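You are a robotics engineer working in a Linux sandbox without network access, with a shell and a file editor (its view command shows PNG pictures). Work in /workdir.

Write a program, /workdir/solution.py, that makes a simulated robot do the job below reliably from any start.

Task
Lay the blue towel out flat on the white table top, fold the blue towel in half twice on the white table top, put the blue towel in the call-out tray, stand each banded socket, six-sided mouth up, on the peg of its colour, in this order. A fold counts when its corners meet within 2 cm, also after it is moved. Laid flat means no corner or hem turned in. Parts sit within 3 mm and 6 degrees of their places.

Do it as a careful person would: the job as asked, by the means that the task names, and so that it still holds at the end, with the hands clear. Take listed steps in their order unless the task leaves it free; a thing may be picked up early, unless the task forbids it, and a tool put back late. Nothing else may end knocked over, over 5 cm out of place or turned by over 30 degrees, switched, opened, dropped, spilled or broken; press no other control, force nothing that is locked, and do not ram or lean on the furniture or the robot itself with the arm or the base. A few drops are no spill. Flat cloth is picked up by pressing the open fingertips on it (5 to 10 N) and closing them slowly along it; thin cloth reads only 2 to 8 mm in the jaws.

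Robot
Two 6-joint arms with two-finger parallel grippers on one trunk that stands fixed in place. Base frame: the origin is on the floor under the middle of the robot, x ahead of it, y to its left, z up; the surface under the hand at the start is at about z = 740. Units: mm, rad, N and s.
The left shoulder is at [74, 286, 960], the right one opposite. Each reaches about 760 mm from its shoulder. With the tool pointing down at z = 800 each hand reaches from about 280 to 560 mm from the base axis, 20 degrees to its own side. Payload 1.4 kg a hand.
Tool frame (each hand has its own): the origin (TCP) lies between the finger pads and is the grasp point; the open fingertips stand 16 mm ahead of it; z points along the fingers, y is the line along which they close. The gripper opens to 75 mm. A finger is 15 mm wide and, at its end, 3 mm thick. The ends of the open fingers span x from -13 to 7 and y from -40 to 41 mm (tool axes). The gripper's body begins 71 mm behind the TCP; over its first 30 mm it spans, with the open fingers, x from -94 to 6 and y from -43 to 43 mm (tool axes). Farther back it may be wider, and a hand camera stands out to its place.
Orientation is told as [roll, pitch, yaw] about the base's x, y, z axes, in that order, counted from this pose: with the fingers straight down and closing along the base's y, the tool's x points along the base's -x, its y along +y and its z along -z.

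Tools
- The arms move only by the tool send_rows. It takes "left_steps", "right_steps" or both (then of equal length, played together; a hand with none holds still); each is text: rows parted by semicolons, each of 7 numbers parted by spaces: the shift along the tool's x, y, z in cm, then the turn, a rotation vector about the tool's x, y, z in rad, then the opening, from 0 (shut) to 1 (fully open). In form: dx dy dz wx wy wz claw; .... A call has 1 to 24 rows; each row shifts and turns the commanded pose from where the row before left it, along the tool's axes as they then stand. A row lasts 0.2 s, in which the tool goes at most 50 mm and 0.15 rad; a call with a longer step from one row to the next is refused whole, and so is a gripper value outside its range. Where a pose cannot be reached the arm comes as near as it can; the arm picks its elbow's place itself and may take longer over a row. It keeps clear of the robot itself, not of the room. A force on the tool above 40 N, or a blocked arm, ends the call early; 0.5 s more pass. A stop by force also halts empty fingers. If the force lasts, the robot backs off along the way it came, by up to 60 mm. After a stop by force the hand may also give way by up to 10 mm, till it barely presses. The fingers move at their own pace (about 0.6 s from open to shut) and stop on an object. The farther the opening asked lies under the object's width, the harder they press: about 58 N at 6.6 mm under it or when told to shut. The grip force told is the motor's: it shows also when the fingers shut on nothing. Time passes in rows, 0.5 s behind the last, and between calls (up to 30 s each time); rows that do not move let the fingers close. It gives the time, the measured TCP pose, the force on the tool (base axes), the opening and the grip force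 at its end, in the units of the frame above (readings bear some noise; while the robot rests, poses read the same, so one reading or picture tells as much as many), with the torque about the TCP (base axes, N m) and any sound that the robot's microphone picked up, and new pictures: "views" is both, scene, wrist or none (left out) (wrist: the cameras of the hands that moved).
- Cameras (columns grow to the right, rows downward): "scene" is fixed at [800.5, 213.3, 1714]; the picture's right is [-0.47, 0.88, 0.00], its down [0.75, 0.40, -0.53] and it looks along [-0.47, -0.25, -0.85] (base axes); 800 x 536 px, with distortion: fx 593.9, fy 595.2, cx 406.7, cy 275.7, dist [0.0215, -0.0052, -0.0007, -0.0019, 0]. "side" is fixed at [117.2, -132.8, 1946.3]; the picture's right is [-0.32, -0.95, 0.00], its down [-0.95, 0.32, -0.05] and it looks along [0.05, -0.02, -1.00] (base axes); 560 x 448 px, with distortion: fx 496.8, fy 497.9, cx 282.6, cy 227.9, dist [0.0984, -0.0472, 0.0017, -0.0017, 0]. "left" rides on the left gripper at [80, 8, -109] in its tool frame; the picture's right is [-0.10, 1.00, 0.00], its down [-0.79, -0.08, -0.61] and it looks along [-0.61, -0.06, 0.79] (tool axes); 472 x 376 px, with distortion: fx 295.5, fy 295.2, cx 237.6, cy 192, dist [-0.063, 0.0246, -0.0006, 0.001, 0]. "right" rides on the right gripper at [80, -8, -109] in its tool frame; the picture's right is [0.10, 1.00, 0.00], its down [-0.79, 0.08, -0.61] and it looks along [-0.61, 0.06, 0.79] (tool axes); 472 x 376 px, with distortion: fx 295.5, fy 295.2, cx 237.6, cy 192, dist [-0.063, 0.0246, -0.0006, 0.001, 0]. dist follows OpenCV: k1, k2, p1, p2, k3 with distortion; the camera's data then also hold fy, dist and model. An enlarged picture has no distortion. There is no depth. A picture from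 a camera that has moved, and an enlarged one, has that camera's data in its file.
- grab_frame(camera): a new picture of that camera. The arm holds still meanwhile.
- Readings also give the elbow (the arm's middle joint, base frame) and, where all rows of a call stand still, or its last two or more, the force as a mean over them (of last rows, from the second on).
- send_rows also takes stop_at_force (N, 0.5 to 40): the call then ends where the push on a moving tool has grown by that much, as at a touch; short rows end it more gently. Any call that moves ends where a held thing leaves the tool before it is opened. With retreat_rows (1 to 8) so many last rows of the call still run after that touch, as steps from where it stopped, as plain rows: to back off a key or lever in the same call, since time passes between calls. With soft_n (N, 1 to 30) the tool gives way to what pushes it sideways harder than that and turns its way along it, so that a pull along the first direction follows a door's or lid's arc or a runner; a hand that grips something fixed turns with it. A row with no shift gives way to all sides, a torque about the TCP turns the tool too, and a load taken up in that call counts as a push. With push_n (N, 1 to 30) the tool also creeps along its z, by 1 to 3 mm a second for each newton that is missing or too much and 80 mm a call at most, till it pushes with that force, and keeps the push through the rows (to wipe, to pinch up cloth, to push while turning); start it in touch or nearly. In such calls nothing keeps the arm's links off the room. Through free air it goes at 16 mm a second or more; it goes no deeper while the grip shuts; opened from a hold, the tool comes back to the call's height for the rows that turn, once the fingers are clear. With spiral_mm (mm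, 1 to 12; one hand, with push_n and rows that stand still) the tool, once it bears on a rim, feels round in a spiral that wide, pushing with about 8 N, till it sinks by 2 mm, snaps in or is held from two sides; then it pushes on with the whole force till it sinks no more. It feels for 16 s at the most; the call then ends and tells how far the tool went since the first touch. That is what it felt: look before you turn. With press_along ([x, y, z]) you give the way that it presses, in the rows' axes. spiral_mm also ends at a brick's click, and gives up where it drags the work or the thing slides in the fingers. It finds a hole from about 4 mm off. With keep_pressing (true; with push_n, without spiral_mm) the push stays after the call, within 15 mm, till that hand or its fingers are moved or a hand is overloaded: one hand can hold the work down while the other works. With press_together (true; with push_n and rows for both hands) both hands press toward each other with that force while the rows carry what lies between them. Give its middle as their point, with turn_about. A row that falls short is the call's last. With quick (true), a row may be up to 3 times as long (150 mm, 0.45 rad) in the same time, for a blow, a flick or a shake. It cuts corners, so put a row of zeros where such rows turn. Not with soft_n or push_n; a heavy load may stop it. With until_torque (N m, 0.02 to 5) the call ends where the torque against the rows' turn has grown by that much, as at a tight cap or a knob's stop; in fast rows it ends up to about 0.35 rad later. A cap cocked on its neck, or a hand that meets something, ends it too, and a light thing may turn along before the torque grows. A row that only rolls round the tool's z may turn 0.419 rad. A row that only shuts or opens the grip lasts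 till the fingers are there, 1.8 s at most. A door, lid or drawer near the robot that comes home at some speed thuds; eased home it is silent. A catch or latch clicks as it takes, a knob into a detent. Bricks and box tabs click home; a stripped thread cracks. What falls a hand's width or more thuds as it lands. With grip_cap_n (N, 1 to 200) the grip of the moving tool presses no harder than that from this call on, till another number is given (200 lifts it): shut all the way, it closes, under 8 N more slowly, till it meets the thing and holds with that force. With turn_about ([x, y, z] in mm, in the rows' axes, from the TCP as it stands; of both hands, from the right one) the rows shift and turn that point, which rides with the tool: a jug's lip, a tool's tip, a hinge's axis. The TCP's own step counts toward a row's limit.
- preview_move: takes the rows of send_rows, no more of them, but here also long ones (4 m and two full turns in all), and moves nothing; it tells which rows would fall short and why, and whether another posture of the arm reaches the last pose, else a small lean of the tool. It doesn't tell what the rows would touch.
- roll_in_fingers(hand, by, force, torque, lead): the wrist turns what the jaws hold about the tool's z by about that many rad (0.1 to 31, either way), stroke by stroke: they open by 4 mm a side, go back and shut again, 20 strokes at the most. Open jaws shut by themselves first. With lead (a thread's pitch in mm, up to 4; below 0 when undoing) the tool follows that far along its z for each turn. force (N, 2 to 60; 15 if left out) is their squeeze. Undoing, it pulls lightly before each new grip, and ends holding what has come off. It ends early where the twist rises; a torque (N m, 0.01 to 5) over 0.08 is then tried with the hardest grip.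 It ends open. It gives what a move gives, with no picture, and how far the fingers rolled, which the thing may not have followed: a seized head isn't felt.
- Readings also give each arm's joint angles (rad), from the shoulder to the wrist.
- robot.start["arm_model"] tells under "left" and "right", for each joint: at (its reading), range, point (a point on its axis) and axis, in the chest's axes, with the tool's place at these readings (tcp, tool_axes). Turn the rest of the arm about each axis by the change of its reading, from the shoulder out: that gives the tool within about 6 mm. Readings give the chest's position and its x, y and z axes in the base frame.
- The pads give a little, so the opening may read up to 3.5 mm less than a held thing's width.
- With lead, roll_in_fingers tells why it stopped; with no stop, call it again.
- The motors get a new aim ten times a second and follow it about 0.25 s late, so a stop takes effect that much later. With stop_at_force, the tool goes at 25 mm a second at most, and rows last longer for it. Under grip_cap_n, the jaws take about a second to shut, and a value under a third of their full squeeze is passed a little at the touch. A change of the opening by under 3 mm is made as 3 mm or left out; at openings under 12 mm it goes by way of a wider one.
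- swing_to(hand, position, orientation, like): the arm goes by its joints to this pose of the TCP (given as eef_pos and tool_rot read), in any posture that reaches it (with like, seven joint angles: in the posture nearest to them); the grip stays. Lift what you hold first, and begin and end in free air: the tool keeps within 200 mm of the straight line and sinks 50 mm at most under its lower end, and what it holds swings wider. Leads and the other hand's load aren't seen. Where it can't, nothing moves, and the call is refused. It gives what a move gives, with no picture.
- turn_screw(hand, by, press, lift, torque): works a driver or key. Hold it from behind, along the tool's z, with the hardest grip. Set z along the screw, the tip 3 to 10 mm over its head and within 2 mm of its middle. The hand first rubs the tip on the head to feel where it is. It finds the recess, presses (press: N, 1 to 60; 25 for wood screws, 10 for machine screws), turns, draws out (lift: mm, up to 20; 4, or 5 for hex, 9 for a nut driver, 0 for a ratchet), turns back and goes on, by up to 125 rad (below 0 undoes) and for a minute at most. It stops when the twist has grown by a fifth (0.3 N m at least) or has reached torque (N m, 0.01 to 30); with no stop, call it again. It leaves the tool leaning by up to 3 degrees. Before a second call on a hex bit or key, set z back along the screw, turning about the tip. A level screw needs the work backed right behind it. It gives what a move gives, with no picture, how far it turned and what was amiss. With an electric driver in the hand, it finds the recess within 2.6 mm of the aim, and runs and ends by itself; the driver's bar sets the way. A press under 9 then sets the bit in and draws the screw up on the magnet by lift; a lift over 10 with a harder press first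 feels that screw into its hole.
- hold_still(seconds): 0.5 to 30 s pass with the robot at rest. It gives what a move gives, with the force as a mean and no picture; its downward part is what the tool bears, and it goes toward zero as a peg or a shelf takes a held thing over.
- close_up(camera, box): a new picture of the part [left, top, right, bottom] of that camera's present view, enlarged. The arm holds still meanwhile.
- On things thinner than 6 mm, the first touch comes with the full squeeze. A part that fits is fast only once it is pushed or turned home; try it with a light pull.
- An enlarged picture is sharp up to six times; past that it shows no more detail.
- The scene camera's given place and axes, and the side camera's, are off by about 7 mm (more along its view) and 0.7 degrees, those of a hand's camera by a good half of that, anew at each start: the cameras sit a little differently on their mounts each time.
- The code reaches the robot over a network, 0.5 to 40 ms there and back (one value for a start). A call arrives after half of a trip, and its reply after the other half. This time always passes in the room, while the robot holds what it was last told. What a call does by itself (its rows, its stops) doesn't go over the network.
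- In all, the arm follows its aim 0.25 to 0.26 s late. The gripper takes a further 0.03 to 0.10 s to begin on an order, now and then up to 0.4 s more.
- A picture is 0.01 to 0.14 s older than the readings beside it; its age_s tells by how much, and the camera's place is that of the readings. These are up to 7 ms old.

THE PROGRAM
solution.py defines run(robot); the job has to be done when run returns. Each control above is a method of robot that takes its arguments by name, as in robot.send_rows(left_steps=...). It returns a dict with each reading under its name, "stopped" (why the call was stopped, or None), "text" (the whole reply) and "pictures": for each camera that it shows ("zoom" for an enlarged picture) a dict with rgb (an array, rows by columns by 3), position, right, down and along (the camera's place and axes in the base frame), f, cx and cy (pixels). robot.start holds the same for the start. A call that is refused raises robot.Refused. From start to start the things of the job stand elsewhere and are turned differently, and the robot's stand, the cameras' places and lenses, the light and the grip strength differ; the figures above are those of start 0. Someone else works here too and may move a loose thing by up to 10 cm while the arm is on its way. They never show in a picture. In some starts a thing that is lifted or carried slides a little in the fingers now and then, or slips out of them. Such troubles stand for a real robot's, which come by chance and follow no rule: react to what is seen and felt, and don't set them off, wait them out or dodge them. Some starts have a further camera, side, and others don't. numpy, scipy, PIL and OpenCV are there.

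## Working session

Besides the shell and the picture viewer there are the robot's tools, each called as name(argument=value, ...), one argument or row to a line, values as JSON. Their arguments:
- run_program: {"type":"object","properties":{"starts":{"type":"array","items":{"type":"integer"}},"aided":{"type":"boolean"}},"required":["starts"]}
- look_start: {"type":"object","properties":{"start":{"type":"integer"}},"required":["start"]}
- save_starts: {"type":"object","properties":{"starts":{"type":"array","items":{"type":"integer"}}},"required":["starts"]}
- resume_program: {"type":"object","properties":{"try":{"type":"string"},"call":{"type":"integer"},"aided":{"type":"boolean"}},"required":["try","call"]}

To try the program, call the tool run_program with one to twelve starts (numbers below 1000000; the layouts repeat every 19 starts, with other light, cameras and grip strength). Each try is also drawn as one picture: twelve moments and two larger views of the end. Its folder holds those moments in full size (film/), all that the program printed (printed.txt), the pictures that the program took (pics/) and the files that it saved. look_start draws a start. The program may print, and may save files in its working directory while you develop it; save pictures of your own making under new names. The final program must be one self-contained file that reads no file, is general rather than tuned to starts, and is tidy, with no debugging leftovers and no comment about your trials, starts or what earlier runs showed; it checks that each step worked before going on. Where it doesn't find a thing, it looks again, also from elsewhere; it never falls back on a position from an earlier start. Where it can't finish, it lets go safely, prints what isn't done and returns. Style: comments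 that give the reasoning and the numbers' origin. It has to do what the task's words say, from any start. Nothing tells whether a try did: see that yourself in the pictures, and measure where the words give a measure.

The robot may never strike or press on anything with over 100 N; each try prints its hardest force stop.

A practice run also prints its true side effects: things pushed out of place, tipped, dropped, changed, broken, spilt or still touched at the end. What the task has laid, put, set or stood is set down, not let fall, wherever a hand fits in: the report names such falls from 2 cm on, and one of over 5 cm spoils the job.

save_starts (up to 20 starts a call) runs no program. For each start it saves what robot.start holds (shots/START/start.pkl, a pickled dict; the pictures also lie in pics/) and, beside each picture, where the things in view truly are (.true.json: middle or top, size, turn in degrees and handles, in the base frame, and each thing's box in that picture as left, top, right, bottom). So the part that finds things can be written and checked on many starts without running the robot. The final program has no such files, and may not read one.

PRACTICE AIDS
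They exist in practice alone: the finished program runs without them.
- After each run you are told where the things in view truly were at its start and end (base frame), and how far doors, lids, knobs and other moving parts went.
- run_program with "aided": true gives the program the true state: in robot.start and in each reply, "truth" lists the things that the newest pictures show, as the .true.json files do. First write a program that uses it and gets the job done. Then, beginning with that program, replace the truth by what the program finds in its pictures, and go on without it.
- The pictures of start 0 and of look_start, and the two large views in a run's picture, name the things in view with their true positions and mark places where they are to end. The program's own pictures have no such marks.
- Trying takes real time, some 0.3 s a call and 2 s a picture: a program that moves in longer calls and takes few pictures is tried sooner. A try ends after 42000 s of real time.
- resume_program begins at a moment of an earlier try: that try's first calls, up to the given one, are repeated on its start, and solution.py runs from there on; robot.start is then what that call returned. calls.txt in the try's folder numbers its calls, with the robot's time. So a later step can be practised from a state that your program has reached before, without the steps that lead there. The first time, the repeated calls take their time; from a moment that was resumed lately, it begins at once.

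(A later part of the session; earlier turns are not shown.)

run_program(
  starts=[134,135,136,137,138,140,141,143,145,146,150,151],
  aided=true,
)

```text
start 134: the program ran to its end; ended at 705 s after 386 calls; force stops 0; side effects: none; picture: runs/158_start134/film.png
truly, at the start (base frame, mm): blue towel middle [369.0, -295.0, 761.0], its own corners [[455.0, -197.0, 748.0], [378.0, -284.0, 741.0], [327.0, -428.0, 742.0], [255.0, -271.0, 741.0]], 22% lying open; white table top top [500.0, -470.0, 740.0], turned 90.0 degrees; call-out tray top [479.0, 80.0, 744.0], turned -90.0 degrees; red banded socket middle [251.0, 128.0, 755.0], turned 60.0 degrees; blue banded socket middle [233.0, -102.0, 755.0], turned -81.0 degrees; green banded socket middle [263.0, 217.0, 755.0], turned -73.0 degrees; yellow banded socket middle [205.0, 182.0, 755.0], turned 134.0 degrees; purple banded socket middle [267.0, 45.0, 755.0], turned -121.0 degrees; orange banded socket middle [230.0, -203.0, 755.0], turned -12.0 degrees; white banded socket middle [200.0, 98.0, 755.0], turned -6.0 degrees; black banded socket middle [190.0, -6.0, 755.0], turned -87.0 degrees; pink banded socket middle [207.0, 271.0, 755.0], turned -130.0 degrees; call-out tray middle [445.0, 80.0, 754.0], turned -90.0 degrees; guide plate middle [276.0, 425.0, 748.0], turned -90.0 degrees
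truly, at the end (base frame, mm): blue towel middle [337.0, -344.0, 743.0], its own corners [[227.0, -133.0, 746.0], [439.0, -117.0, 741.0], [489.0, -551.0, 741.0], [256.0, -530.0, 741.0]], 83% lying open; white table top top [500.0, -470.0, 740.0], turned 90.0 degrees; call-out tray top [479.0, 80.0, 744.0], turned -90.0 degrees; red banded socket middle [251.0, 128.0, 755.0], turned 60.0 degrees; blue banded socket middle [242.0, -37.0, 755.0], turned -74.0 degrees; green banded socket middle [263.0, 217.0, 755.0], turned -73.0 degrees; yellow banded socket middle [205.0, 182.0, 755.0], turned 134.0 degrees; purple banded socket middle [267.0, 45.0, 755.0], turned -121.0 degrees; orange banded socket middle [228.0, 24.0, 755.0], turned -81.0 degrees; white banded socket middle [200.0, 98.0, 755.0], turned -6.0 degrees; black banded socket middle [190.0, -6.0, 755.0], turned -87.0 degrees; pink banded socket middle [207.0, 271.0, 755.0], turned -130.0 degrees; rocker arm middle [254.0, 555.0, 745.0], turned -90.0 degrees; rocker arm middle [254.0, 503.0, 745.0], turned -90.0 degrees
RES end t705 wall 1776

start 135: the program ran to its end; ended at 653 s after 355 calls; force stops 0; side effects: none; picture: runs/158_start135/film.png
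truly, at the start (base frame, mm): blue towel middle [380.0, 92.0, 767.0], its own corners [[462.0, 195.0, 753.0], [400.0, 82.0, 741.0], [299.0, -4.0, 742.0], [324.0, 102.0, 741.0]], 16% lying open; white table top top [500.0, -170.0, 740.0], turned 90.0 degrees; call-out tray top [479.0, 380.0, 744.0], turned -90.0 degrees; red banded socket middle [196.0, 150.0, 755.0], turned 7.0 degrees; blue banded socket middle [246.0, 448.0, 755.0], turned 126.0 degrees; green banded socket middle [198.0, 424.0, 755.0], turned -66.0 degrees; yellow banded socket middle [247.0, 383.0, 755.0], turned -179.0 degrees; purple banded socket middle [266.0, 524.0, 755.0], turned -11.0 degrees; orange banded socket middle [204.0, 477.0, 755.0], turned -163.0 degrees; white banded socket middle [264.0, 282.0, 755.0], turned -129.0 degrees; black banded socket middle [193.0, 309.0, 755.0], turned 75.0 degrees; pink banded socket middle [246.0, 113.0, 755.0], turned -145.0 degrees; call-out tray middle [445.0, 380.0, 754.0], turned -90.0 degrees
truly, at the end (base frame, mm): blue towel middle [356.0, -206.0, 746.0], its own corners [[425.0, -377.0, 742.0], [373.0, -437.0, 741.0], [220.0, -32.0, 741.0], [238.0, -25.0, 742.0]], 45% lying open; white table top top [500.0, -170.0, 740.0], turned 90.0 degrees; call-out tray top [479.0, 380.0, 744.0], turned -90.0 degrees; red banded socket middle [196.0, 150.0, 755.0], turned 7.0 degrees; blue banded socket middle [246.0, 448.0, 755.0], turned 126.0 degrees; green banded socket middle [198.0, 424.0, 755.0], turned -66.0 degrees; yellow banded socket middle [247.0, 383.0, 755.0], turned -179.0 degrees; purple banded socket middle [266.0, 524.0, 755.0], turned -11.0 degrees; orange banded socket middle [204.0, 477.0, 755.0], turned -163.0 degrees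; white banded socket middle [264.0, 282.0, 755.0], turned -129.0 degrees; black banded socket middle [193.0, 309.0, 755.0], turned 75.0 degrees; pink banded socket middle [270.0, 338.0, 755.0], turned -79.0 degrees
RES end t653 wall 2179

start 136: the program ran to its end; ended at 687 s after 353 calls; force stops 0; side effects: none; picture: runs/158_start136/film.png
truly, at the start (base frame, mm): blue towel middle [349.0, -270.0, 767.0], its own corners [[464.0, -217.0, 744.0], [346.0, -264.0, 741.0], [215.0, -301.0, 746.0], [365.0, -208.0, 744.0]], 19% lying open; white table top top [304.0, -474.0, 740.0], turned 45.0 degrees; call-out tray top [678.0, -70.0, 744.0], turned -135.0 degrees; red banded socket middle [345.0, 3.0, 755.0], turned -80.0 degrees; blue banded socket middle [443.0, -1.0, 755.0], turned 161.0 degrees; green banded socket middle [470.0, 32.0, 755.0], turned 156.0 degrees; yellow banded socket middle [523.0, 68.0, 755.0], turned 75.0 degrees; purple banded socket middle [385.0, 51.0, 755.0], turned 124.0 degrees; orange banded socket middle [580.0, 205.0, 755.0], turned -145.0 degrees; white banded socket middle [621.0, 240.0, 755.0], turned -111.0 degrees; black banded socket middle [549.0, 114.0, 755.0], turned -153.0 degrees; pink banded socket middle [533.0, 174.0, 755.0], turned -161.0 degrees; call-out tray middle [654.0, -46.0, 754.0], turned -135.0 degrees
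truly, at the end (base frame, mm): blue towel middle [288.0, -479.0, 748.0], its own corners [[322.0, -601.0, 741.0], [341.0, -563.0, 747.0], [322.0, -587.0, 742.0], [329.0, -573.0, 741.0]], 26% lying open; white table top top [304.0, -474.0, 740.0], turned 45.0 degrees; call-out tray top [678.0, -70.0, 744.0], turned -135.0 degrees; red banded socket middle [345.0, 3.0, 755.0], turned -80.0 degrees; blue banded socket middle [443.0, -1.0, 755.0], turned 161.0 degrees; green banded socket middle [470.0, 32.0, 755.0], turned 156.0 degrees; yellow banded socket middle [523.0, 68.0, 755.0], turned 75.0 degrees; purple banded socket middle [385.0, 51.0, 755.0], turned 124.0 degrees; orange banded socket middle [580.0, 205.0, 755.0], turned -145.0 degrees; white banded socket middle [621.0, 240.0, 755.0], turned -111.0 degrees; black banded socket middle [549.0, 114.0, 755.0], turned -153.0 degrees; pink banded socket middle [533.0, 174.0, 755.0], turned -161.0 degrees; folded orange t-shirt middle [-190.0, -785.0, 769.0], turned -134.0 degrees; folded orange t-shirt middle [-174.0, -793.0, 749.0], turned -136.0 degrees
RES end t687 wall 2055

start 137: the program ran to its end; ended at 649 s after 332 calls; force stops 0; side effects: none; picture: runs/158_start137/film.png
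truly, at the start (base frame, mm): blue towel middle [380.0, 97.0, 768.0], its own corners [[454.0, 202.0, 741.0], [396.0, 142.0, 741.0], [325.0, -29.0, 741.0], [334.0, 147.0, 741.0]], 18% lying open; white table top top [500.0, -170.0, 740.0], turned 90.0 degrees; call-out tray top [479.0, 380.0, 744.0], turned -90.0 degrees; red banded socket middle [276.0, 334.0, 755.0], turned 119.0 degrees; blue banded socket middle [195.0, 447.0, 755.0], turned -139.0 degrees; green banded socket middle [250.0, 545.0, 755.0], turned 67.0 degrees; yellow banded socket middle [189.0, 522.0, 755.0], turned -25.0 degrees; purple banded socket middle [280.0, 279.0, 755.0], turned -138.0 degrees; orange banded socket middle [253.0, 83.0, 755.0], turned 83.0 degrees; white banded socket middle [270.0, 443.0, 755.0], turned 101.0 degrees; black banded socket middle [212.0, 318.0, 755.0], turned -84.0 degrees; pink banded socket middle [200.0, 257.0, 755.0], turned -56.0 degrees; call-out tray middle [445.0, 380.0, 754.0], turned -90.0 degrees
truly, at the end (base frame, mm): blue towel middle [379.0, -168.0, 742.0], its own corners [[182.0, -3.0, 741.0], [413.0, 81.0, 741.0], [593.0, -314.0, 747.0], [323.0, -417.0, 741.0]], 94% lying open; white table top top [500.0, -170.0, 740.0], turned 90.0 degrees; call-out tray top [479.0, 380.0, 744.0], turned -90.0 degrees; red banded socket middle [276.0, 334.0, 755.0], turned 119.0 degrees; blue banded socket middle [195.0, 447.0, 755.0], turned -139.0 degrees; green banded socket middle [250.0, 545.0, 755.0], turned 67.0 degrees; yellow banded socket middle [189.0, 522.0, 755.0], turned -25.0 degrees; purple banded socket middle [280.0, 279.0, 755.0], turned -138.0 degrees; orange banded socket middle [224.0, 162.0, 755.0], turned 90.0 degrees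; white banded socket middle [270.0, 443.0, 755.0], turned 101.0 degrees; black banded socket middle [212.0, 318.0, 755.0], turned -84.0 degrees; pink banded socket middle [200.0, 257.0, 755.0], turned -56.0 degrees
RES end t648 wall 1437

start 138: the program ran to its end; ended at 656 s after 326 calls; force stops 0; side effects: none; picture: runs/158_start138/film.png
truly, at the start (base frame, mm): blue towel middle [336.0, -342.0, 767.0], its own corners [[467.0, -307.0, 747.0], [353.0, -331.0, 741.0], [210.0, -359.0, 741.0], [279.0, -274.0, 741.0]], 17% lying open; white table top top [304.0, -544.0, 740.0], turned 45.0 degrees; call-out tray top [678.0, -141.0, 744.0], turned -135.0 degrees; red banded socket middle [553.0, 62.0, 755.0], turned -154.0 degrees; blue banded socket middle [471.0, -11.0, 755.0], turned -113.0 degrees; green banded socket middle [590.0, 155.0, 755.0], turned 116.0 degrees; yellow banded socket middle [518.0, 34.0, 755.0], turned -24.0 degrees; purple banded socket middle [450.0, 35.0, 755.0], turned 6.0 degrees; orange banded socket middle [547.0, 113.0, 755.0], turned 176.0 degrees; white banded socket middle [410.0, -40.0, 755.0], turned 108.0 degrees; black banded socket middle [384.0, -80.0, 755.0], turned -65.0 degrees; pink banded socket middle [602.0, 74.0, 755.0], turned -143.0 degrees
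truly, at the end (base frame, mm): blue towel middle [421.0, -433.0, 744.0], its own corners [[432.0, -649.0, 743.0], [288.0, -636.0, 741.0], [316.0, -209.0, 741.0], [475.0, -279.0, 752.0]], 71% lying open; white table top top [304.0, -544.0, 740.0], turned 45.0 degrees; call-out tray top [678.0, -141.0, 744.0], turned -135.0 degrees; red banded socket middle [553.0, 62.0, 755.0], turned -154.0 degrees; blue banded socket middle [471.0, -11.0, 755.0], turned -113.0 degrees; green banded socket middle [590.0, 155.0, 755.0], turned 116.0 degrees; yellow banded socket middle [518.0, 34.0, 755.0], turned -24.0 degrees; purple banded socket middle [450.0, 35.0, 755.0], turned 6.0 degrees; orange banded socket middle [547.0, 113.0, 755.0], turned 176.0 degrees; white banded socket middle [410.0, -40.0, 755.0], turned 108.0 degrees; black banded socket middle [384.0, -80.0, 755.0], turned -65.0 degrees; pink banded socket middle [602.0, 74.0, 755.0], turned -143.0 degrees; folded orange t-shirt middle [-190.0, -855.0, 769.0], turned -134.0 degrees; folded orange t-shirt middle [-174.0, -864.0, 749.0], turned -136.0 degrees
RES end t656 wall 1953

start 140: the program ran to its end; ended at 690 s after 365 calls; force stops 0; side effects: none; picture: runs/158_start140/film.png
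truly, at the start (base frame, mm): blue towel middle [397.0, -260.0, 768.0], its own corners [[517.0, -193.0, 741.0], [432.0, -250.0, 741.0], [251.0, -316.0, 741.0], [350.0, -186.0, 741.0]], 20% lying open; white table top top [304.0, -474.0, 740.0], turned 45.0 degrees; call-out tray top [678.0, -70.0, 744.0], turned -135.0 degrees; red banded socket middle [430.0, 8.0, 755.0], turned -157.0 degrees; blue banded socket middle [424.0, -40.0, 755.0], turned -175.0 degrees; green banded socket middle [297.0, -60.0, 755.0], turned 97.0 degrees; yellow banded socket middle [515.0, 65.0, 755.0], turned 95.0 degrees; purple banded socket middle [566.0, 163.0, 755.0], turned -68.0 degrees; orange banded socket middle [576.0, 218.0, 755.0], turned 37.0 degrees; white banded socket middle [487.0, 116.0, 755.0], turned -174.0 degrees; black banded socket middle [262.0, -85.0, 755.0], turned -33.0 degrees; pink banded socket middle [656.0, 210.0, 755.0], turned -67.0 degrees; call-out tray middle [654.0, -46.0, 754.0], turned -135.0 degrees
truly, at the end (base frame, mm): blue towel middle [405.0, -397.0, 746.0], its own corners [[421.0, -184.0, 741.0], [388.0, -274.0, 741.0], [274.0, -598.0, 745.0], [436.0, -587.0, 745.0]], 57% lying open; white table top top [304.0, -474.0, 740.0], turned 45.0 degrees; call-out tray top [678.0, -70.0, 744.0], turned -135.0 degrees; red banded socket middle [430.0, 8.0, 755.0], turned -157.0 degrees; blue banded socket middle [424.0, -40.0, 755.0], turned -175.0 degrees; green banded socket middle [297.0, -60.0, 755.0], turned 97.0 degrees; yellow banded socket middle [515.0, 65.0, 755.0], turned 95.0 degrees; purple banded socket middle [566.0, 163.0, 755.0], turned -68.0 degrees; orange banded socket middle [576.0, 218.0, 755.0], turned 37.0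 degrees; white banded socket middle [487.0, 116.0, 755.0], turned -174.0 degrees; black banded socket middle [262.0, -85.0, 755.0], turned -33.0 degrees; pink banded socket middle [656.0, 210.0, 755.0], turned -67.0 degrees; folded orange t-shirt middle [-190.0, -785.0, 769.0], turned -134.0 degrees; folded orange t-shirt middle [-174.0, -793.0, 749.0], turned -136.0 degrees
RES end t690 wall 2173

start 141: the program ran to its end; ended at 645 s after 326 calls; force stops 0; side effects: none; picture: runs/158_start141/film.png
truly, at the start (base frame, mm): blue towel middle [369.0, -294.0, 766.0], its own corners [[452.0, -183.0, 750.0], [400.0, -260.0, 741.0], [307.0, -410.0, 743.0], [291.0, -250.0, 741.0]], 21% lying open; white table top top [500.0, -470.0, 740.0], turned 90.0 degrees; call-out tray top [479.0, 80.0, 744.0], turned -90.0 degrees; red banded socket middle [274.0, -65.0, 755.0], turned -108.0 degrees; blue banded socket middle [248.0, -102.0, 755.0], turned -54.0 degrees; green banded socket middle [271.0, 199.0, 755.0], turned -170.0 degrees; yellow banded socket middle [279.0, 133.0, 755.0], turned -177.0 degrees; purple banded socket middle [241.0, -177.0, 755.0], turned 36.0 degrees; orange banded socket middle [200.0, 219.0, 755.0], turned -30.0 degrees; white banded socket middle [224.0, -25.0, 755.0], turned 0.0 degrees; black banded socket middle [199.0, 87.0, 755.0], turned -76.0 degrees; pink banded socket middle [265.0, 81.0, 755.0], turned -36.0 degrees; call-out tray middle [445.0, 80.0, 754.0], turned -90.0 degrees
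truly, at the end (base frame, mm): blue towel middle [360.0, -352.0, 742.0], its own corners [[489.0, -577.0, 741.0], [212.0, -538.0, 741.0], [224.0, -130.0, 744.0], [519.0, -145.0, 741.0]], 98% lying open; white table top top [500.0, -470.0, 740.0], turned 90.0 degrees; call-out tray top [479.0, 80.0, 744.0], turned -90.0 degrees; red banded socket middle [269.0, 9.0, 755.0], turned -133.0 degrees; blue banded socket middle [225.0, 39.0, 755.0], turned -54.0 degrees; green banded socket middle [271.0, 199.0, 755.0], turned -170.0 degrees; yellow banded socket middle [279.0, 133.0, 755.0], turned -177.0 degrees; purple banded socket middle [216.0, -182.0, 755.0], turned 46.0 degrees; orange banded socket middle [200.0, 219.0, 755.0], turned -30.0 degrees; white banded socket middle [224.0, -25.0, 755.0], turned 0.0 degrees; black banded socket middle [199.0, 87.0, 755.0], turned -76.0 degrees; pink banded socket middle [265.0, 81.0, 755.0], turned -36.0 degrees; spring retainer middle [225.0, 627.0, 744.0], turned -90.0 degrees; rocker arm middle [254.0, 555.0, 745.0], turned -90.0 degrees; rocker arm middle [254.0, 503.0, 745.0], turned -90.0 degrees; cover nut middle [290.0, 638.0, 745.0], turned -90.0 degrees
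RES end t645 wall 1803

start 143: the program ran to its end; ended at 750 s after 419 calls; force stops 0; side effects: none; picture: runs/158_start143/film.png
truly, at the start (base frame, mm): blue towel middle [350.0, -297.0, 763.0], its own corners [[487.0, -258.0, 741.0], [370.0, -281.0, 741.0], [206.0, -329.0, 741.0], [296.0, -232.0, 741.0]], 19% lying open; white table top top [304.0, -474.0, 740.0], turned 45.0 degrees; call-out tray top [678.0, -70.0, 744.0], turned -135.0 degrees; red banded socket middle [410.0, -4.0, 755.0], turned -98.0 degrees; blue banded socket middle [365.0, -23.0, 755.0], turned -93.0 degrees; green banded socket middle [517.0, 54.0, 755.0], turned -172.0 degrees; yellow banded socket middle [438.0, 93.0, 755.0], turned 110.0 degrees; purple banded socket middle [545.0, 158.0, 755.0], turned 43.0 degrees; orange banded socket middle [607.0, 224.0, 755.0], turned -133.0 degrees; white banded socket middle [325.0, -64.0, 755.0], turned -97.0 degrees; black banded socket middle [715.0, 189.0, 755.0], turned -86.0 degrees; pink banded socket middle [628.0, 180.0, 755.0], turned -93.0 degrees
truly, at the end (base frame, mm): blue towel middle [391.0, -423.0, 745.0], its own corners [[465.0, -206.0, 741.0], [336.0, -271.0, 741.0], [271.0, -634.0, 741.0], [458.0, -626.0, 750.0]], 65% lying open; white table top top [304.0, -474.0, 740.0], turned 45.0 degrees; call-out tray top [678.0, -70.0, 744.0], turned -135.0 degrees; red banded socket middle [410.0, -4.0, 755.0], turned -98.0 degrees; blue banded socket middle [365.0, -23.0, 755.0], turned -93.0 degrees; green banded socket middle [517.0, 54.0, 755.0], turned -172.0 degrees; yellow banded socket middle [438.0, 93.0, 755.0], turned 110.0 degrees; purple banded socket middle [545.0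, 158.0, 755.0], turned 43.0 degrees; orange banded socket middle [607.0, 224.0, 755.0], turned -133.0 degrees; white banded socket middle [325.0, -64.0, 755.0], turned -97.0 degrees; black banded socket middle [715.0, 189.0, 755.0], turned -86.0 degrees; pink banded socket middle [628.0, 180.0, 755.0], turned -93.0 degrees; folded orange t-shirt middle [-190.0, -785.0, 769.0], turned -134.0 degrees; folded orange t-shirt middle [-174.0, -793.0, 749.0], turned -136.0 degrees
RES end t750 wall 2587

start 145: the program ran to its end; ended at 743 s after 395 calls; force stops 0; side effects: none; picture: runs/158_start145/film.png
truly, at the start (base frame, mm): blue towel middle [446.0, -1.0, 765.0], its own corners [[441.0, 145.0, 741.0], [458.0, 29.0, 741.0], [435.0, -140.0, 743.0], [379.0, 11.0, 741.0]], 20% lying open; white table top top [500.0, -170.0, 740.0], turned 90.0 degrees; call-out tray top [479.0, 380.0, 744.0], turned -90.0 degrees; red banded socket middle [198.0, 245.0, 755.0], turned -116.0 degrees; blue banded socket middle [268.0, 368.0, 755.0], turned 98.0 degrees; green banded socket middle [259.0, 501.0, 755.0], turned -94.0 degrees; yellow banded socket middle [227.0, 342.0, 755.0], turned -7.0 degrees; purple banded socket middle [256.0, 294.0, 755.0], turned -161.0 degrees; orange banded socket middle [275.0, 412.0, 755.0], turned 100.0 degrees; white banded socket middle [226.0, 136.0, 755.0], turned -1.0 degrees; black banded socket middle [210.0, 528.0, 755.0], turned 87.0 degrees; pink banded socket middle [220.0, 445.0, 755.0], turned -68.0 degrees; call-out tray middle [445.0, 380.0, 754.0], turned -90.0 degrees; guide plate middle [276.0, 725.0, 748.0], turned -90.0 degrees
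truly, at the end (base frame, mm): blue towel middle [359.0, -121.0, 743.0], its own corners [[433.0, 94.0, 741.0], [435.0, 97.0, 742.0], [415.0, -334.0, 744.0], [413.0, -342.0, 741.0]], 50% lying open; white table top top [500.0, -170.0, 740.0], turned 90.0 degrees; call-out tray top [479.0, 380.0, 744.0], turned -90.0 degrees; red banded socket middle [198.0, 245.0, 755.0], turned -116.0 degrees; blue banded socket middle [268.0, 368.0, 755.0], turned 98.0 degrees; green banded socket middle [259.0, 501.0, 755.0], turned -94.0 degrees; yellow banded socket middle [227.0, 342.0, 755.0], turned -7.0 degrees; purple banded socket middle [256.0, 294.0, 755.0], turned -161.0 degrees; orange banded socket middle [275.0, 412.0, 755.0], turned 100.0 degrees; white banded socket middle [226.0, 136.0, 755.0], turned -1.0 degrees; black banded socket middle [210.0, 528.0, 755.0], turned 87.0 degrees; pink banded socket middle [220.0, 445.0, 755.0], turned -68.0 degrees
RES end t742 wall 2122

start 146: the program ran to its end; ended at 535 s after 287 calls; force stops 0; side effects: none; picture: runs/158_start146/film.png
truly, at the start (base frame, mm): blue towel middle [362.0, -282.0, 760.0], its own corners [[497.0, -248.0, 755.0], [409.0, -260.0, 741.0], [243.0, -347.0, 742.0], [333.0, -198.0, 741.0]], 23% lying open; white table top top [304.0, -474.0, 740.0], turned 45.0 degrees; call-out tray top [678.0, -70.0, 744.0], turned -135.0 degrees; red banded socket middle [608.0, 201.0, 755.0], turned 121.0 degrees; blue banded socket middle [469.0, 46.0, 755.0], turned -42.0 degrees; green banded socket middle [338.0, -8.0, 755.0], turned -171.0 degrees; yellow banded socket middle [526.0, 123.0, 755.0], turned -68.0 degrees; purple banded socket middle [464.0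, 126.0, 755.0], turned -116.0 degrees; orange banded socket middle [631.0, 239.0, 755.0], turned 50.0 degrees; white banded socket middle [596.0, 149.0, 755.0], turned -78.0 degrees; black banded socket middle [512.0, 65.0, 755.0], turned -125.0 degrees; pink banded socket middle [541.0, 192.0, 755.0], turned 120.0 degrees
truly, at the end (base frame, mm): blue towel middle [671.0, -68.0, 748.0], its own corners [[637.0, -188.0, 749.0], [635.0, -188.0, 748.0], [644.0, -189.0, 746.0], [641.0, -187.0, 745.0]], 26% lying open; white table top top [304.0, -474.0, 740.0], turned 45.0 degrees; call-out tray top [678.0, -70.0, 744.0], turned -135.0 degrees; red banded socket middle [608.0, 201.0, 755.0], turned 121.0 degrees; blue banded socket middle [469.0, 46.0, 755.0], turned -42.0 degrees; green banded socket middle [338.0, -8.0, 755.0], turned -171.0 degrees; yellow banded socket middle [526.0, 123.0, 755.0], turned -68.0 degrees; purple banded socket middle [464.0, 126.0, 755.0], turned -116.0 degrees; orange banded socket middle [631.0, 239.0, 755.0], turned 50.0 degrees; white banded socket middle [596.0, 149.0, 755.0], turned -78.0 degrees; black banded socket middle [512.0, 65.0, 755.0], turned -125.0 degrees; pink banded socket middle [541.0, 192.0, 755.0], turned 120.0 degrees; folded orange t-shirt middle [-190.0, -785.0, 769.0], turned -134.0 degrees; folded orange t-shirt middle [-174.0, -793.0, 749.0], turned -136.0 degrees
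RES end t533 wall 1439

start 150: the program ran to its end; ended at 680 s after 358 calls; force stops 0; side effects: none; picture: runs/158_start150/film.png
truly, at the start (base frame, mm): blue towel middle [382.0, -293.0, 764.0], its own corners [[462.0, -197.0, 751.0], [392.0, -272.0, 741.0], [321.0, -413.0, 741.0], [302.0, -257.0, 741.0]], 20% lying open; white table top top [500.0, -470.0, 740.0], turned 90.0 degrees; call-out tray top [479.0, 80.0, 744.0], turned -90.0 degrees; red banded socket middle [253.0, 41.0, 755.0], turned -97.0 degrees; blue banded socket middle [278.0, -74.0, 755.0], turned 67.0 degrees; green banded socket middle [230.0, 132.0, 755.0], turned 171.0 degrees; yellow banded socket middle [274.0, -8.0, 755.0], turned 77.0 degrees; purple banded socket middle [225.0, -157.0, 755.0], turned 81.0 degrees; orange banded socket middle [199.0, 216.0, 755.0], turned -63.0 degrees; white banded socket middle [270.0, 86.0, 755.0], turned -98.0 degrees; black banded socket middle [190.0, 113.0, 755.0], turned -104.0 degrees; pink banded socket middle [250.0, 256.0, 755.0], turned -133.0 degrees; call-out tray middle [445.0, 80.0, 754.0], turned -90.0 degrees
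truly, at the end (base frame, mm): blue towel middle [353.0, -367.0, 744.0], its own corners [[246.0, -125.0, 741.0], [531.0, -191.0, 741.0], [438.0, -609.0, 743.0], [264.0, -518.0, 741.0]], 84% lying open; white table top top [500.0, -470.0, 740.0], turned 90.0 degrees; call-out tray top [479.0, 80.0, 744.0], turned -90.0 degrees; red banded socket middle [253.0, 41.0, 755.0], turned -97.0 degrees; blue banded socket middle [244.0, -51.0, 755.0], turned 108.0 degrees; green banded socket middle [230.0, 132.0, 755.0], turned 171.0 degrees; yellow banded socket middle [274.0, -8.0, 755.0], turned 77.0 degrees; purple banded socket middle [226.0, -4.0, 755.0], turned 80.0 degrees; orange banded socket middle [199.0, 216.0, 755.0], turned -63.0 degrees; white banded socket middle [270.0, 86.0, 755.0], turned -98.0 degrees; black banded socket middle [190.0, 113.0, 755.0], turned -104.0 degrees; pink banded socket middle [250.0, 256.0, 755.0], turned -133.0 degrees; guide plate middle [276.0, 425.0, 748.0], turned -90.0 degrees
RES end t680 wall 2086

start 151: the program ran to its end; ended at 689 s after 372 calls; force stops 0; side effects: none; picture: runs/158_start151/film.png
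truly, at the start (base frame, mm): blue towel middle [402.0, 44.0, 766.0], its own corners [[470.0, 172.0, 748.0], [417.0, 75.0, 742.0], [349.0, -57.0, 741.0], [312.0, 34.0, 742.0]], 17% lying open; white table top top [500.0, -170.0, 740.0], turned 90.0 degrees; call-out tray top [479.0, 380.0, 744.0], turned -90.0 degrees; red banded socket middle [213.0, 310.0, 755.0], turned -66.0 degrees; blue banded socket middle [194.0, 202.0, 755.0], turned 137.0 degrees; green banded socket middle [208.0, 358.0, 755.0], turned 32.0 degrees; yellow banded socket middle [263.0, 506.0, 755.0], turned -116.0 degrees; purple banded socket middle [242.0, 582.0, 755.0], turned 47.0 degrees; orange banded socket middle [277.0, 432.0, 755.0], turned -107.0 degrees; white banded socket middle [254.0, 385.0, 755.0], turned -157.0 degrees; black banded socket middle [270.0, 276.0, 755.0], turned -53.0 degrees; pink banded socket middle [215.0, 156.0, 755.0], turned 176.0 degrees; call-out tray middle [445.0, 380.0, 754.0], turned -90.0 degrees; guide plate middle [276.0, 725.0, 748.0], turned -90.0 degrees
truly, at the end (base frame, mm): blue towel middle [460.0, 363.0, 748.0], its own corners [[527.0, 261.0, 747.0], [528.0, 255.0, 745.0], [530.0, 268.0, 751.0], [521.0, 257.0, 749.0]], 26% lying open; white table top top [500.0, -170.0, 740.0], turned 90.0 degrees; call-out tray top [479.0, 380.0, 744.0], turned -90.0 degrees; red banded socket middle [213.0, 310.0, 755.0], turned -66.0 degrees; blue banded socket middle [194.0, 202.0, 755.0], turned 137.0 degrees; green banded socket middle [208.0, 358.0, 755.0], turned 32.0 degrees; yellow banded socket middle [263.0, 506.0, 755.0], turned -116.0 degrees; purple banded socket middle [242.0, 582.0, 755.0], turned 47.0 degrees; orange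 banded socket middle [277.0, 432.0, 755.0], turned -107.0 degrees; white banded socket middle [254.0, 385.0, 755.0], turned -157.0 degrees; black banded socket middle [270.0, 276.0, 755.0], turned -53.0 degrees; pink banded socket middle [215.0, 156.0, 755.0], turned 176.0 degrees
RES end t688 wall 1999
```

```bash
cd /workdir/dev; python3 lay4.py 158 2>&1 | cut -c1-260 | head -120
```

```text
134: -21 Ao39 Ao68 i92(gF -4,30,1,23 1,1,4,0) w92(gF -3,23,2,22 1,1,3,0) w92(gF -4,25,2,22 2,1,3,1) w92(gF -3,25,2,22 1,1,2,1) w92(gF -3,25,3,22 1,1,1,0) o70 o74
135: -15 AoX38 Ao53 o42
136: -22 Ao52 Ao43 Ao54 o74 i100(gF 1,-1,-1,2 3,4,2,1) S1 S2
137: -17 Ao72 o68 i92(gF 4,3,0,49 1,5,3,3) w99(gF -1,2,0,11 2,4,3,2) w99(gF 11,0,-1,4 0,5,4,2) S0 -95(gT -1,5,-2,38 6,3,3,4) w99(gF 4,5,-1,4 2,4,4,2) S0 -94(gT -1,6,-2,39 4,3,4,4) w100(gF 1,5,-1,3 2,4,4,2) S0
138: -16 AoX28 AoX55 oX55 oX55 oX55 AoX46 Ao67
140: -20 Ao53 Ao56 o64 o64 i81 o54
141: -20 AoX28 Ao68 i77 o61 o70 i95(gF 3,27,-2,2 1,13,3,1)
143: -18 AoX38 AoX44 AoX42 AoX30 AoX38
145: -18 AoX52 Ao31 Ao72 i99(gF -9,6,-2,12 2,1,6,4) w99(gF -11,6,-2,10 3,0,7,2)
146: -22 Ao60 o67 o70 i102(gF -5,-1,-3,-1 1,2,2,3) S1 S2 S3
150: -19 Ao38 Ao38 Ao41 Ao57
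151: -16 AoX27 Ao73 i96(gF -3,16,4,2 1,7,6,0) w97(gF -1,11,2,3 1,5,6,0) w98(gF -1,5,0,2 2,3,6,1) S1 S2 S3
```

```bash
cd /workdir; cat src/80_job.py; sed -n 1,140p src/62_lay.py
```

```text
# ----------------------------------------------------------------------------------------------
# The job
# ----------------------------------------------------------------------------------------------

TIME_LIMIT = 6000.0  # s; four times what the job usually takes


class Shop:
    """What is known of the workplace: the tray, the table's edge, the sockets and the towel's lane."""

    def __init__(self, rig, calibration):
        self.rig, self.rail = rig, calibration.rail
        self.edge = TableEdge(self.rail, [fitted for name, _, fitted, _ in calibration.sightings if name in HANDS]
                              + [self.rail.seen_from(view) for view in rig.fixed.values()])
        self.sockets = {}
        self.lane = None
        self.bay_filling = 0.0
        rig.ground = self.ground

    def gap(self, points, but=None):
        """Distance on the table to the tray or the nearest socket's side."""
        gaps = [self.rail.tray_gap(points)] + [dist(points, place) - 14 for k, place in self.sockets.items() if k != but]
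        return np.min(gaps, 0)

    def ground(self, points):
        """Height of what stands near the points."""
        heights = [np.where(self.rail.tray_gap(points) < 25, RAIL_Z + PEG_HEIGHT - 1, TABLE_Z)]
        heights += [np.where(dist(points, place) < 39, place[2] + HALF_LENGTH + 1, TABLE_Z) for place in self.sockets.values()]
        return np.max(heights, 0)

    def out_of_time(self, share=1.0):
        return self.rig.reply['clock'] > share * TIME_LIMIT

    def follow_tray(self):
        """Checks in the fixed cameras whether the tray has been moved, and notes its new place if so."""
        rail, fits = self.rail, []
        for name in self.rig.fixed:
            view = self.rig.look_at(name, rail.place([(x, y, 0) for x in (-140, 120) for y in (-260, 260)]))
            score, found = search_rail(view, rail.origin, 120, rail.yaw + np.radians(np.arange(-30, 31, 3)))
            fit, shift, turn = Sight(view, found.origin).fit_rail(found, found.origin, 200)
            log('tray', name, '%.2f %.2f' % (score, fit), fmt(found.origin + shift - rail.origin, 1), '%.3f' % (found.yaw + turn - rail.yaw))
            if score > 0.2 and fit > 0.2:
                fits.append((fit, Rail(*(found.origin + shift)[:2], found.yaw + turn)))
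        if fits and all(dist(found.place(PEGS), rail.place(PEGS)).max() > 6 for _, found in fits):
            self.rail = max(fits, key=lambda fit: fit[0])[1]

    def into_bay(self):
        """The bay's long axis, pointing away from the lane."""
        return self.rail.R[:, 1] * np.sign(self.rail.R[:, 1] @ (self.rail.origin - self.lane.place(0, TOWEL_LONG / 2)))

    def free_for_fingers(self, points):
        in_bay = (np.abs(self.rail.local(points) - BAY_CENTRE)[..., :2] < BAY_HALF - 15).all(-1)
        return in_bay | (self.gap(points) > 20) & (self.edge.depth(points) > 8) & (chest_gap(at_height(points, 800)) > 10)

    def bed(self, points):
        """Height of what a thing at the points rests on: the table, the rail, or the bay's floor and what is in it."""
        on_rail = self.rail.local(points)[..., 0] < BAY_CENTRE[0] - BAY_HALF[0]
        return np.where(self.rail.tray_gap(points) > 0, TABLE_Z, np.where(on_rail, RAIL_Z, TABLE_Z + 4 + self.bay_filling))


def clear_lane(shop, sockets):
    """Chooses the towel's lane, and moves aside the sockets that the towel would sweep over."""
    sockets.survey(range(9))
    shop.lane = lane = Lane(shop.rail, shop.edge, shop.sockets.values())
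    corners = [lane.place(out, side) for out in (0, lane.depth - 30) for side in (0, TOWEL_DIAGONAL)]
    corners.append(shop.rail.place(BAY_CENTRE) - BAY_HALF[1] * shop.into_bay())
    swept = cv2.convexHull(np.float32(np.vstack([Cloth(shop).survey()[0].rim, corners])[:, :2]))
    sockets.clear(lambda place, margin: -cv2.pointPolygonTest(swept, (float(place[0]), float(place[1])), True) < SOCKET_BERTH + margin)


def let_go_safely(rig):
    """Lowers whatever is still held till it rests, and takes the hands away."""
    for hand in HANDS:
        if rig.jaws[hand] == 0 and rig.opening(hand) > 0.7:
            rig.go(hand, at_height(rig.tip(hand), min(rig.tip(hand)[2], CARRY_Z + HALF_LENGTH)), speed=100)
            rig.set_jaws(hand, [0] * 20, push_n=2.0, press_along=(rig.axes(hand).T @ -UP).tolist())
            rig.set_jaws(hand, [PINCH_OPENING] * 3)
    rig.park()


def run(robot):
    rig = Rig(robot)
    undone = 'the towel is not folded in the tray, and the sockets are not on their pegs'
    try:
        calibration = Calibration(rig)
        calibration.run()
        shop = Shop(rig, calibration)
        sockets = Sockets(shop)
        clear_lane(shop, sockets)
        Towel(shop).fold_into_tray()
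        undone, shop.bay_filling = 'not all sockets are on their pegs', 10.0
        missing = sockets.stand_all()
        print('Not done: no socket stands on the peg for ' + ', '.join(missing) if missing else 'The job is done.')
    except (GiveUp, robot.Refused) as reason:
        print('Not done: %s (%s).' % (undone, reason))
    let_go_safely(rig)


# ----------------------------------------------------------------------------------------------
# Laying the towel out flat
# ----------------------------------------------------------------------------------------------

BITE = 18.0      # how far over its tip a hanging corner is taken
JAMMED = 8.0     # the jaws read no more than this on thin cloth (task)
TIP_Z = 1030.0   # just over the shoulders, where level fingers reach freely
HANG_Z = 1500.0  # from here the longest hang ends at TIP_Z
GRIP_INSET = 19.0  # from a side hem to the middle of the pinch
LONGEST_HEM_SPAN = TOWEL_LONG - 4  # hands that stand farther apart hold a diagonal
CURLED, TURNED_IN = 8.0, 12.5  # by how much a corner falls short of the hems' crossing; the least that folds over is 15 mm
SLACK = np.array([13.0, 10.0, 13.0, 10.0])  # by how much the flat towel's sides may be short; a hem that is turned in takes 15 mm or more
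DROP = TOWEL_SHORT - HELD  # how far the towel hangs under a pinched long hem


class Laying(Cloth):
    """Hangs the towel from a long hem and draws it onto the table, till it lies flat.

    What hung lowest comes to lie cleanly. So the towel is first drawn outward, which leaves
    clean corners on the near side, and then by those toward the robot.
    """

    def __init__(self, shop):
        super().__init__(shop)
        self.known_corner, self.missed_corners = None, []
        self.random = np.random.default_rng(0)  # varies the choice of corner, so that a failure is not repeated

    def lay_out(self, anew):
        """Returns the flat towel's outline. With `anew`, it is not left as it lies even if that is flat."""
        lane, tries, last, tucked = self.lane, 0, None, False
        patience, least_slack, pressed = 3, np.inf, np.inf  # pressed: how blunt the corners were when they were last opened
        while not self.shop.out_of_time(0.7):  # the rest of the time is for folding and for the sockets
            outlines = self.survey()
            outline, area = outlines[0], outlines[0].area / TOWEL_AREA
            box, short_by, blunt = self.flaws(outline)
            face_up = self.right_side_up(outlines)
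            keep, anew = face_up and not anew, False
            log('flat? short by %s area %.3f blunt %s turn %s' % (fmt(short_by), area, fmt(blunt), not keep))
            if keep and self.is_flat(outline, TURNED_IN if pressed < np.inf else CURLED):
                return outline
            if area > 0.86 and short_by.max() < 58 and blunt.max() < 28:
                patience, least_slack = patience - (short_by.sum() > least_slack - 4), min(short_by.sum(), least_slack)
                if patience > 0 and (short_by >= SLACK).any():
                    self.spread_ridge(outlines, (short_by - SLACK).argmax(), short_by.max())
                    continue
                # This is also done before the towel is turned over, since a corner that curls up now would then be tucked under.
                if CURLED <= blunt.max() < pressed - 3:
                    for k in np.flatnonzero(blunt >= CURLED):
                        self.open_corner(outline, box[k], unit(unit(box[k] - box[k - 1]) + unit(box[k] - box[k - 3])))
                    pressed = blunt.max()
                    continue
                tucked = face_up and blunt.max() >= CURLED  # such a corner can be opened only from the other side
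            ends = [outline.extreme(-lane.out + way * lane.side) for way in (-1, 1)]
            open_enough = (area > 0.55 and dist(*ends) > 0.72 * TOWEL_LONG
                           or last == 'outward' and area > 0.45 and dist(*ends) > 0.88 * TOWEL_LONG)
            grips = [self.plan_pinch(outline, hand, end, heading(ends[1] - ends[0])) for hand, end in zip(HANDS, ends)] \
                if open_enough and tries < 3 else [None]
            if all(grips):
                log('near hem', fmt(ends), '%.0f' % dist(*ends), last)
                span = self.pinch_corners({hand: grip[1:] for hand, grip in zip(HANDS, grips)}) \
                    and self.hang(DROP + 70, taut=abs(dist(*ends) - TOWEL_LONG) < 8)
                whole_hem = span and abs(span + 2 * GRIP_INSET - TOWEL_LONG) < 25
                tries += 0.3 if whole_hem else 1
                inward = whole_hem and last == 'outward' and (face_up or tucked)
            else:
                tries, inward = 0, False
                span = self.take_any_corner(outlines) and self.take_lowest_corner() and self.take_long_hem()
            last, patience, least_slack, pressed = 'inward' if inward else 'outward', 3, np.inf, np.inf
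            log('LAY', last, span)
            if not (span and (self.lay_inward(span) if inward else self.lay_outward(span))):
                last = None
                self.put_down()
        raise GiveUp('the towel would not lie flat')

    def right_side_up(self, outlines):
        """The two corners that the weave's ribs cut across curl once they have been creased, and neither should be
        the near left one, which ends on top of the packet. When time gets short, either side will do."""
        twill = sum(outline.twill(self.lane.side) for outline in outlines)
        log('diagonals %.1f' % twill)
        return twill > 0 or self.shop.out_of_time(0.65)

    def flaws(self, outline):
        """The corners from the near left on, how short the sides are and how blunt the corners.
        A hem turned in makes a side short, a corner turned in leaves it blunt."""
        box = outline.rectangle(self.lane.side)
        return box, np.tile([TOWEL_LONG, TOWEL_SHORT], 2) - dist(box, np.roll(box, -1, 0)), dist(box[:, None], outline.rim).min(1)

    def is_flat(self, outline, bluntest=TURNED_IN):
        _, short_by, blunt = self.flaws(outline)
        between_corners = np.prod([TOWEL_LONG, TOWEL_SHORT] - short_by.reshape(2, 2).mean(0))
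        return outline.area > 0.975 * min(between_corners + 1200, TOWEL_AREA) and -18 < short_by.min() and (short_by < SLACK).all() and blunt.max() < bluntest

    def stroking_hand(self, points, headings):
        """The hand and the axes that follow the points on the table most uprightly, with the jaws closing along
        one of the headings, best the middle one. None if there are none."""
        choices = [(abs(lean) + abs(closing - np.median(headings)) / 2, hand, aim(yaw, lean)) for hand in HANDS for closing in headings
                   for yaw in (closing - np.pi / 2, closing + np.pi / 2)
                   for lean in [self.rig.least_lean(hand, [*points, points[0] + 100 * UP], yaw)] if lean is not None]
        return min(choices, key=lambda choice: choice[0])[1:] if choices and self.shop.free_for_fingers(np.array(points)).all() else None

    def open_corner(self, outline, corner, outward):
        """A corner that was creased stands up or lies over, and is stiffer than the towel's hold on the table.
        So one fingertip pins the towel while the other, a little higher, pushes the corner open and then presses it down."""
        rig, opening, last = self.rig, 42.0, corner - 9 * outward  # a corner that lies over reaches 35 mm in
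        grip = self.stroking_hand([last - opening * outward, last - opening / 2 * outward], heading(outward) + np.arange(-0.6, 0.7, 0.3))
        if grip is None:
            return
        hand, R = grip
        way = R[:, 1] * np.sign(R[:, 1] @ outward)
        exact = self.aim_at(outline, {hand: (last - opening * way, trailing(R, way, -0.13))}, 100)
        if exact and self.touch_down(exact, 0.0, PINCH_FORCE):
            self.slide_jaws([hand], opening, PINCH_FORCE, lambda before, after: np.r_[(after - before) * (way + 0.13 * UP) / 2, 0, 0, 0])
            snap(self, 'opened')
            rig.go(hand, rig.tip(hand) + 2 * UP, trailing(R, way, 0.1), speed=SLOW)
            rig.set_jaws(hand, [opening] * 10, **self.pressing([hand], PINCH_FORCE))
            snap(self, 'pressing')
            rig.shift(hand, 50 * UP, speed=120)
        log('pressed corner', hand, fmt(corner), fmt(way, 2), bool(exact))
        self.park([hand])

    def spread_ridge(self, outlines, side, slack):
        """A pinch can leave a ridge that is stiffer than the towel's hold on the table, so that no wiping opens it.
        The fingertips stand astride it at the side that it shortens, and part; the one on the larger piece stays at rest."""
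        lane, outline, opening = self.lane, outlines[0], np.clip(FULL_OPENING - slack - 8, 44, 55)
        hems = [other.rectangle(self.lane.side)[[side, side - 3]] for other in outlines]
        shares = np.linspace(0, 1, 300)
        share = shares[sum(other.roughness(a + shares[:, None] * (b - a)) for other, (a, b) in zip(outlines, hems)).argmax()]
        a, b = hems[0]
        way = unit(b - a) * np.sign(share - 0.5)
        spot = outline.pinch_spot(a + share * (b - a), aim(heading(way) + np.pi / 2), opening, 4, lambda points: np.ones(len(points), bool))
        grip = None if spot is None else self.stroking_hand([spot, spot + 0.7 * (FULL_OPENING - opening) * way], [heading(way)])
        log('SPREAD', side, '%.0f at %.2f' % (slack, share), fmt(spot), grip and grip[0])
        if grip is None:  # too near the chest
            room = lane.depth + 5 - ((outline.rim - lane.origin) @ lane.out).max()
            return self.draw(outline, outline.middle + 100 * lane.out, [min(room, 55) * lane.out + aside * lane.side for aside in (0, 12, 24)])
        exact = self.aim_at(outline, {grip[0]: (spot, grip[1])}, 100)
        if exact and self.touch_down(exact, opening, PINCH_FORCE):
            snap(self, 'astride')
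```

```bash
cd /workdir; cat dev/lay4.py | head -50; grep -v "^$" runs/158_start137/log.txt | tail -90 | cut -c1-230
```

```text
"""one line a start: each lay's kind and the area that it left; near flat also true face (g/B), believed turn, flaws"""
import sys, glob, re, pickle, numpy as np
for d in sorted(glob.glob('/workdir/runs/%s_start*' % sys.argv[1]), key=lambda d: int(d.split('start')[1])):
    if len(sys.argv) > 2 and d.split('start')[1] not in sys.argv[2:]: continue
    L = open(d + '/log.txt').read().split('\n'); kind = '-'; out = []; air = ''
    lane = pickle.load(open(d + '/state.pkl', 'rb'))['lane']; A = np.array([lane['side'], lane['out']])
    for i, l in enumerate(L):
        if l.startswith('     towel'): c = np.array(eval(l.split()[1]), float)
        if l.startswith('lowest'): air = 'A'
        if l.startswith('LAY'): kind = air + l.split()[1][0] + ('X' if l.split()[2] in ('None', 'False') else ''); air = ''
        if l.startswith('pressed corner'): kind = 'p'
        if l.startswith('RES state'): out.append('S' + l[9]); kind = '-'
        if l.startswith('flat?'):
            a = l.split(); s = '%s%.0f' % (kind, 100 * float(a[5]))
            if float(a[5]) > 0.85:
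                nl = int(np.argmax(((c - c.mean(0)) @ A.T) @ (-1, -1)))
                s += '(%s%s %s %s)' % ('gB'[nl % 2], {'True': 'T', 'False': 'F', 'None': '?'}[a[9]], a[3][1:-1], a[7][1:-1])
            out.append(s); kind = 'w'
    print(d.split('start')[1] + ':', ' '.join(out))
SNAP astride 256     towel [[224,13,741],[472,62,741],[585,-358,747],[303,-416,741]] 0.96 top 759.0 apart ['288', '517']
  #257 t490 r9 l [320,11,740] F[1,2,9] o74.5 g0 
SNAP spread 258     towel [[198,-1,741],[481,64,741],[585,-357,747],[303,-417,741]] 0.99 top 748.0 apart ['290', '525']
  #259 t491 r3 l [316,9,784] F[1,0,-2] o74.8 g0 
  #260 t494 r9 l [316,8,1081] F[-1,2,-5] o74.8 g0 
  #261 t499 r24 l [77,546,964] F[0,-3,-2] o74.8 g0 
  #262 t501 r6 l [-101,570,938] F[4,-5,-1] o74.8 g0 
survey at 264 2
     towel [[197,-2,741],[480,64,741],[585,-356,747],[303,-417,741]] 0.99 top 748.0 apart ['290', '525']
diagonals 3.8
flat? short by [4,5,-1,4] area 0.992 blunt [2,4,4,2] turn False
RES flat   t501 #264 open 0.99 d01 290 d23 289 d03 428 d12 433 d02 525 d13 512
bed 0.53 [295,120,740] -90
fold1 0.016666666666666666 (np.float64(0.0), np.float64(0.0))
  #265 t524 r24 l [343,215,886] F[1,0,2] o74.8 g0 
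  #266 t526 r8 l [342,10,844] F[1,0,2] o74.8 g0 
as_seen [-3.628,-0.712,0.007,-0.012] 107 1.00
  #269 t531 r17 r [437,-363,843] F[0,0,0] o74.5 g0 
as_seen [-13.037,-5.926,0.027,-0.02] 87 1.00
  #272 t533 r2 l [340,8,785] F[0,1,2] o47.8 g0 | r [430,-372,785] F[-2,2,2] o47.5 g0 
  #273 t534 r3 l [338,8,753] F[-1,2,1] o47.8 g0 | r [427,-371,754] F[0,0,1] o47.5 g0 
  #274 t535 r1 l [338,8,747] F[0,0,1] o47.8 g0 | r [427,-372,746] F[0,1,2] o47.5 g0 
  #275 t537 r8 l [338,9,740] F[0,0,10] o47.8 g0 
  #276 t539 r8 r [426,-372,736] F[-1,-1,8] o47.5 g0 
  #277 t543 r11 l [336,10,739] F[-2,0,10] o2.2 g53 | r [423,-370,735] F[-3,0,11] o0.0 g36 
  #278 t544 r2 l [337,9,760] F[2,-3,-3] o2.2 g53 | r [425,-371,761] F[0,0,-1] o0.0 g36 
  #279 t546 r9 r [426,-371,1080] F[-2,2,-4] o75.0 g0 
  #280 t549 r15 r [-99,-574,941] F[1,3,-1] o75.0 g0 
  #281 t550 r1 l [337,8,759] F[0,1,1] o2.2 g53 
  #282 t551 r2 l [337,9,759] F[1,-1,0] o48.0 g0 
  #283 t552 r3 l [337,9,810] F[0,0,-1] o48.0 g0 
  #284 t555 r8 l [339,8,1078] F[-2,4,-4] o75.0 g0 
  #285 t560 r24 l [78,551,967] F[0,-4,-1] o75.0 g0 
  #286 t562 r6 l [-101,571,943] F[1,-4,-2] o75.0 g0 
survey at 288 2
     towel [[210,6,741],[449,70,741],[595,-339,747],[317,-419,741]] 0.95 top 774.0 apart ['290', '516']
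STEP 0 False
RES state0 t562 #288 open 0.95 d01 247 d23 290 d03 438 d12 434 d02 516 d13 507
survey at 290 2
     towel [[210,6,741],[449,70,741],[595,-339,747],[317,-419,741]] 0.95 top 774.0 apart ['290', '516']
diagonals 1.8
flat? short by [-1,6,-2,39] area 0.944 blunt [4,3,4,4] turn True
SPREAD 3 39 at 0.55 [322,15,742] left
  #291 t568 r24 l [331,216,887] F[2,0,0] o75.0 g0 
  #292 t570 r8 l [325,17,844] F[0,0,1] o75.0 g0 
as_seen [-3.057,-0.996,0.004,-0.012] 95 0.99
  #295 t572 r2 l [318,14,784] F[-2,3,3] o44.0 g0 
  #296 t573 r3 l [320,15,755] F[-4,5,1] o44.0 g0 
  #297 t573 r1 l [319,13,747] F[0,1,1] o44.0 g0 
  #298 t576 r8 l [318,14,739] F[0,0,11] o44.0 g0 
SNAP astride 299     towel [[206,3,741],[450,70,741],[595,-339,747],[317,-419,741]] 0.95 top 759.0 apart ['290', '518']
  #300 t578 r9 l [300,11,741] F[0,2,9] o74.8 g0 
SNAP spread 301     towel [[180,-12,741],[459,74,741],[593,-336,747],[317,-420,741]] 1.0 top 747.0 apart ['292', '525']
  #302 t579 r3 l [299,10,784] F[0,0,-2] o75.0 g0 
  #303 t582 r9 l [300,12,1081] F[-3,3,-4] o75.0 g0 
  #304 t587 r24 l [77,542,968] F[1,-3,-1] o75.0 g0 
  #305 t588 r6 l [-99,571,941] F[3,-4,-1] o75.0 g0 
survey at 307 2
     towel [[179,-12,741],[458,74,741],[593,-336,747],[317,-420,741]] 1.0 top 747.0 apart ['292', '525']
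diagonals 4.4
flat? short by [1,5,-1,3] area 0.995 blunt [2,4,4,2] turn False
RES flat   t588 #307 open 1.0 d01 292 d23 289 d03 430 d12 432 d02 525 d13 514
bed 0.53 [295,120,740] -90
fold1 0.016666666666666666 (np.float64(0.0), np.float64(0.0))
  #308 t612 r24 l [333,154,886] F[-6,3,0] o75.0 g0 
  #309 t613 r6 l [328,13,843] F[0,-1,0] o75.0 g0 
as_seen [-3.21,-0.802,0.008,-0.01] 108 1.00
  #312 t618 r17 r [450,-355,840] F[3,-1,1] o75.0 g0 
as_seen [-12.795,-5.547,0.026,-0.019] 68 1.00
  #315 t620 r2 l [324,8,786] F[0,0,2] o48.0 g0 | r [437,-364,786] F[0,1,1] o48.0 g0 
  #316 t621 r3 l [320,10,754] F[1,0,2] o48.0 g0 | r [437,-363,753] F[-1,0,0] o48.0 g0 
  #317 t622 r1 l [322,8,747] F[0,0,1] o48.0 g0 | r [437,-363,747] F[-5,1,2] o48.0 g0 
  #318 t624 r8 l [321,8,740] F[3,-2,9] o48.0 g0 
  #319 t626 r8 r [437,-363,735] F[0,0,10] o48.0 g0 
  #320 t630 r12 l [320,10,739] F[-1,0,9] o2.2 g53 | r [432,-362,735] F[-5,1,8] o0.0 g41 
  #321 t630 r2 l [321,8,760] F[-1,0,-2] o2.2 g53 | r [436,-362,761] F[5,-2,-1] o0.0 g41 
  #322 t633 r9 r [436,-363,1081] F[5,0,4] o75.0 g0 
  #323 t636 r15 r [-99,-571,937] F[3,5,-2] o75.0 g0 
  #324 t637 r1 l [321,8,760] F[0,0,2] o2.2 g53 
  #325 t638 r2 l [321,9,759] F[1,-2,0] o48.0 g0 
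  #326 t639 r3 l [321,10,808] F[0,0,-2] o48.0 g0 
  #327 t641 r8 l [321,7,1080] F[-2,2,-5] o75.0 g0 
  #328 t647 r24 l [48,552,960] F[1,-4,-3] o75.0 g0 
  #329 t648 r5 l [-100,572,937] F[1,-1,-1] o75.0 g0 
survey at 331 2
     towel [[194,-3,741],[426,79,741],[603,-317,747],[333,-418,741]] 0.94 top 774.0 apart ['289', '515']
STEP 0 False
RES state0 t648 #331 open 0.94 d01 246 d23 289 d03 437 d12 434 d02 515 d13 506
Not done: the towel is not folded in the tray, and the sockets are not on their pegs (the towel would not lie flat).
RES end t648 wall 1437
```

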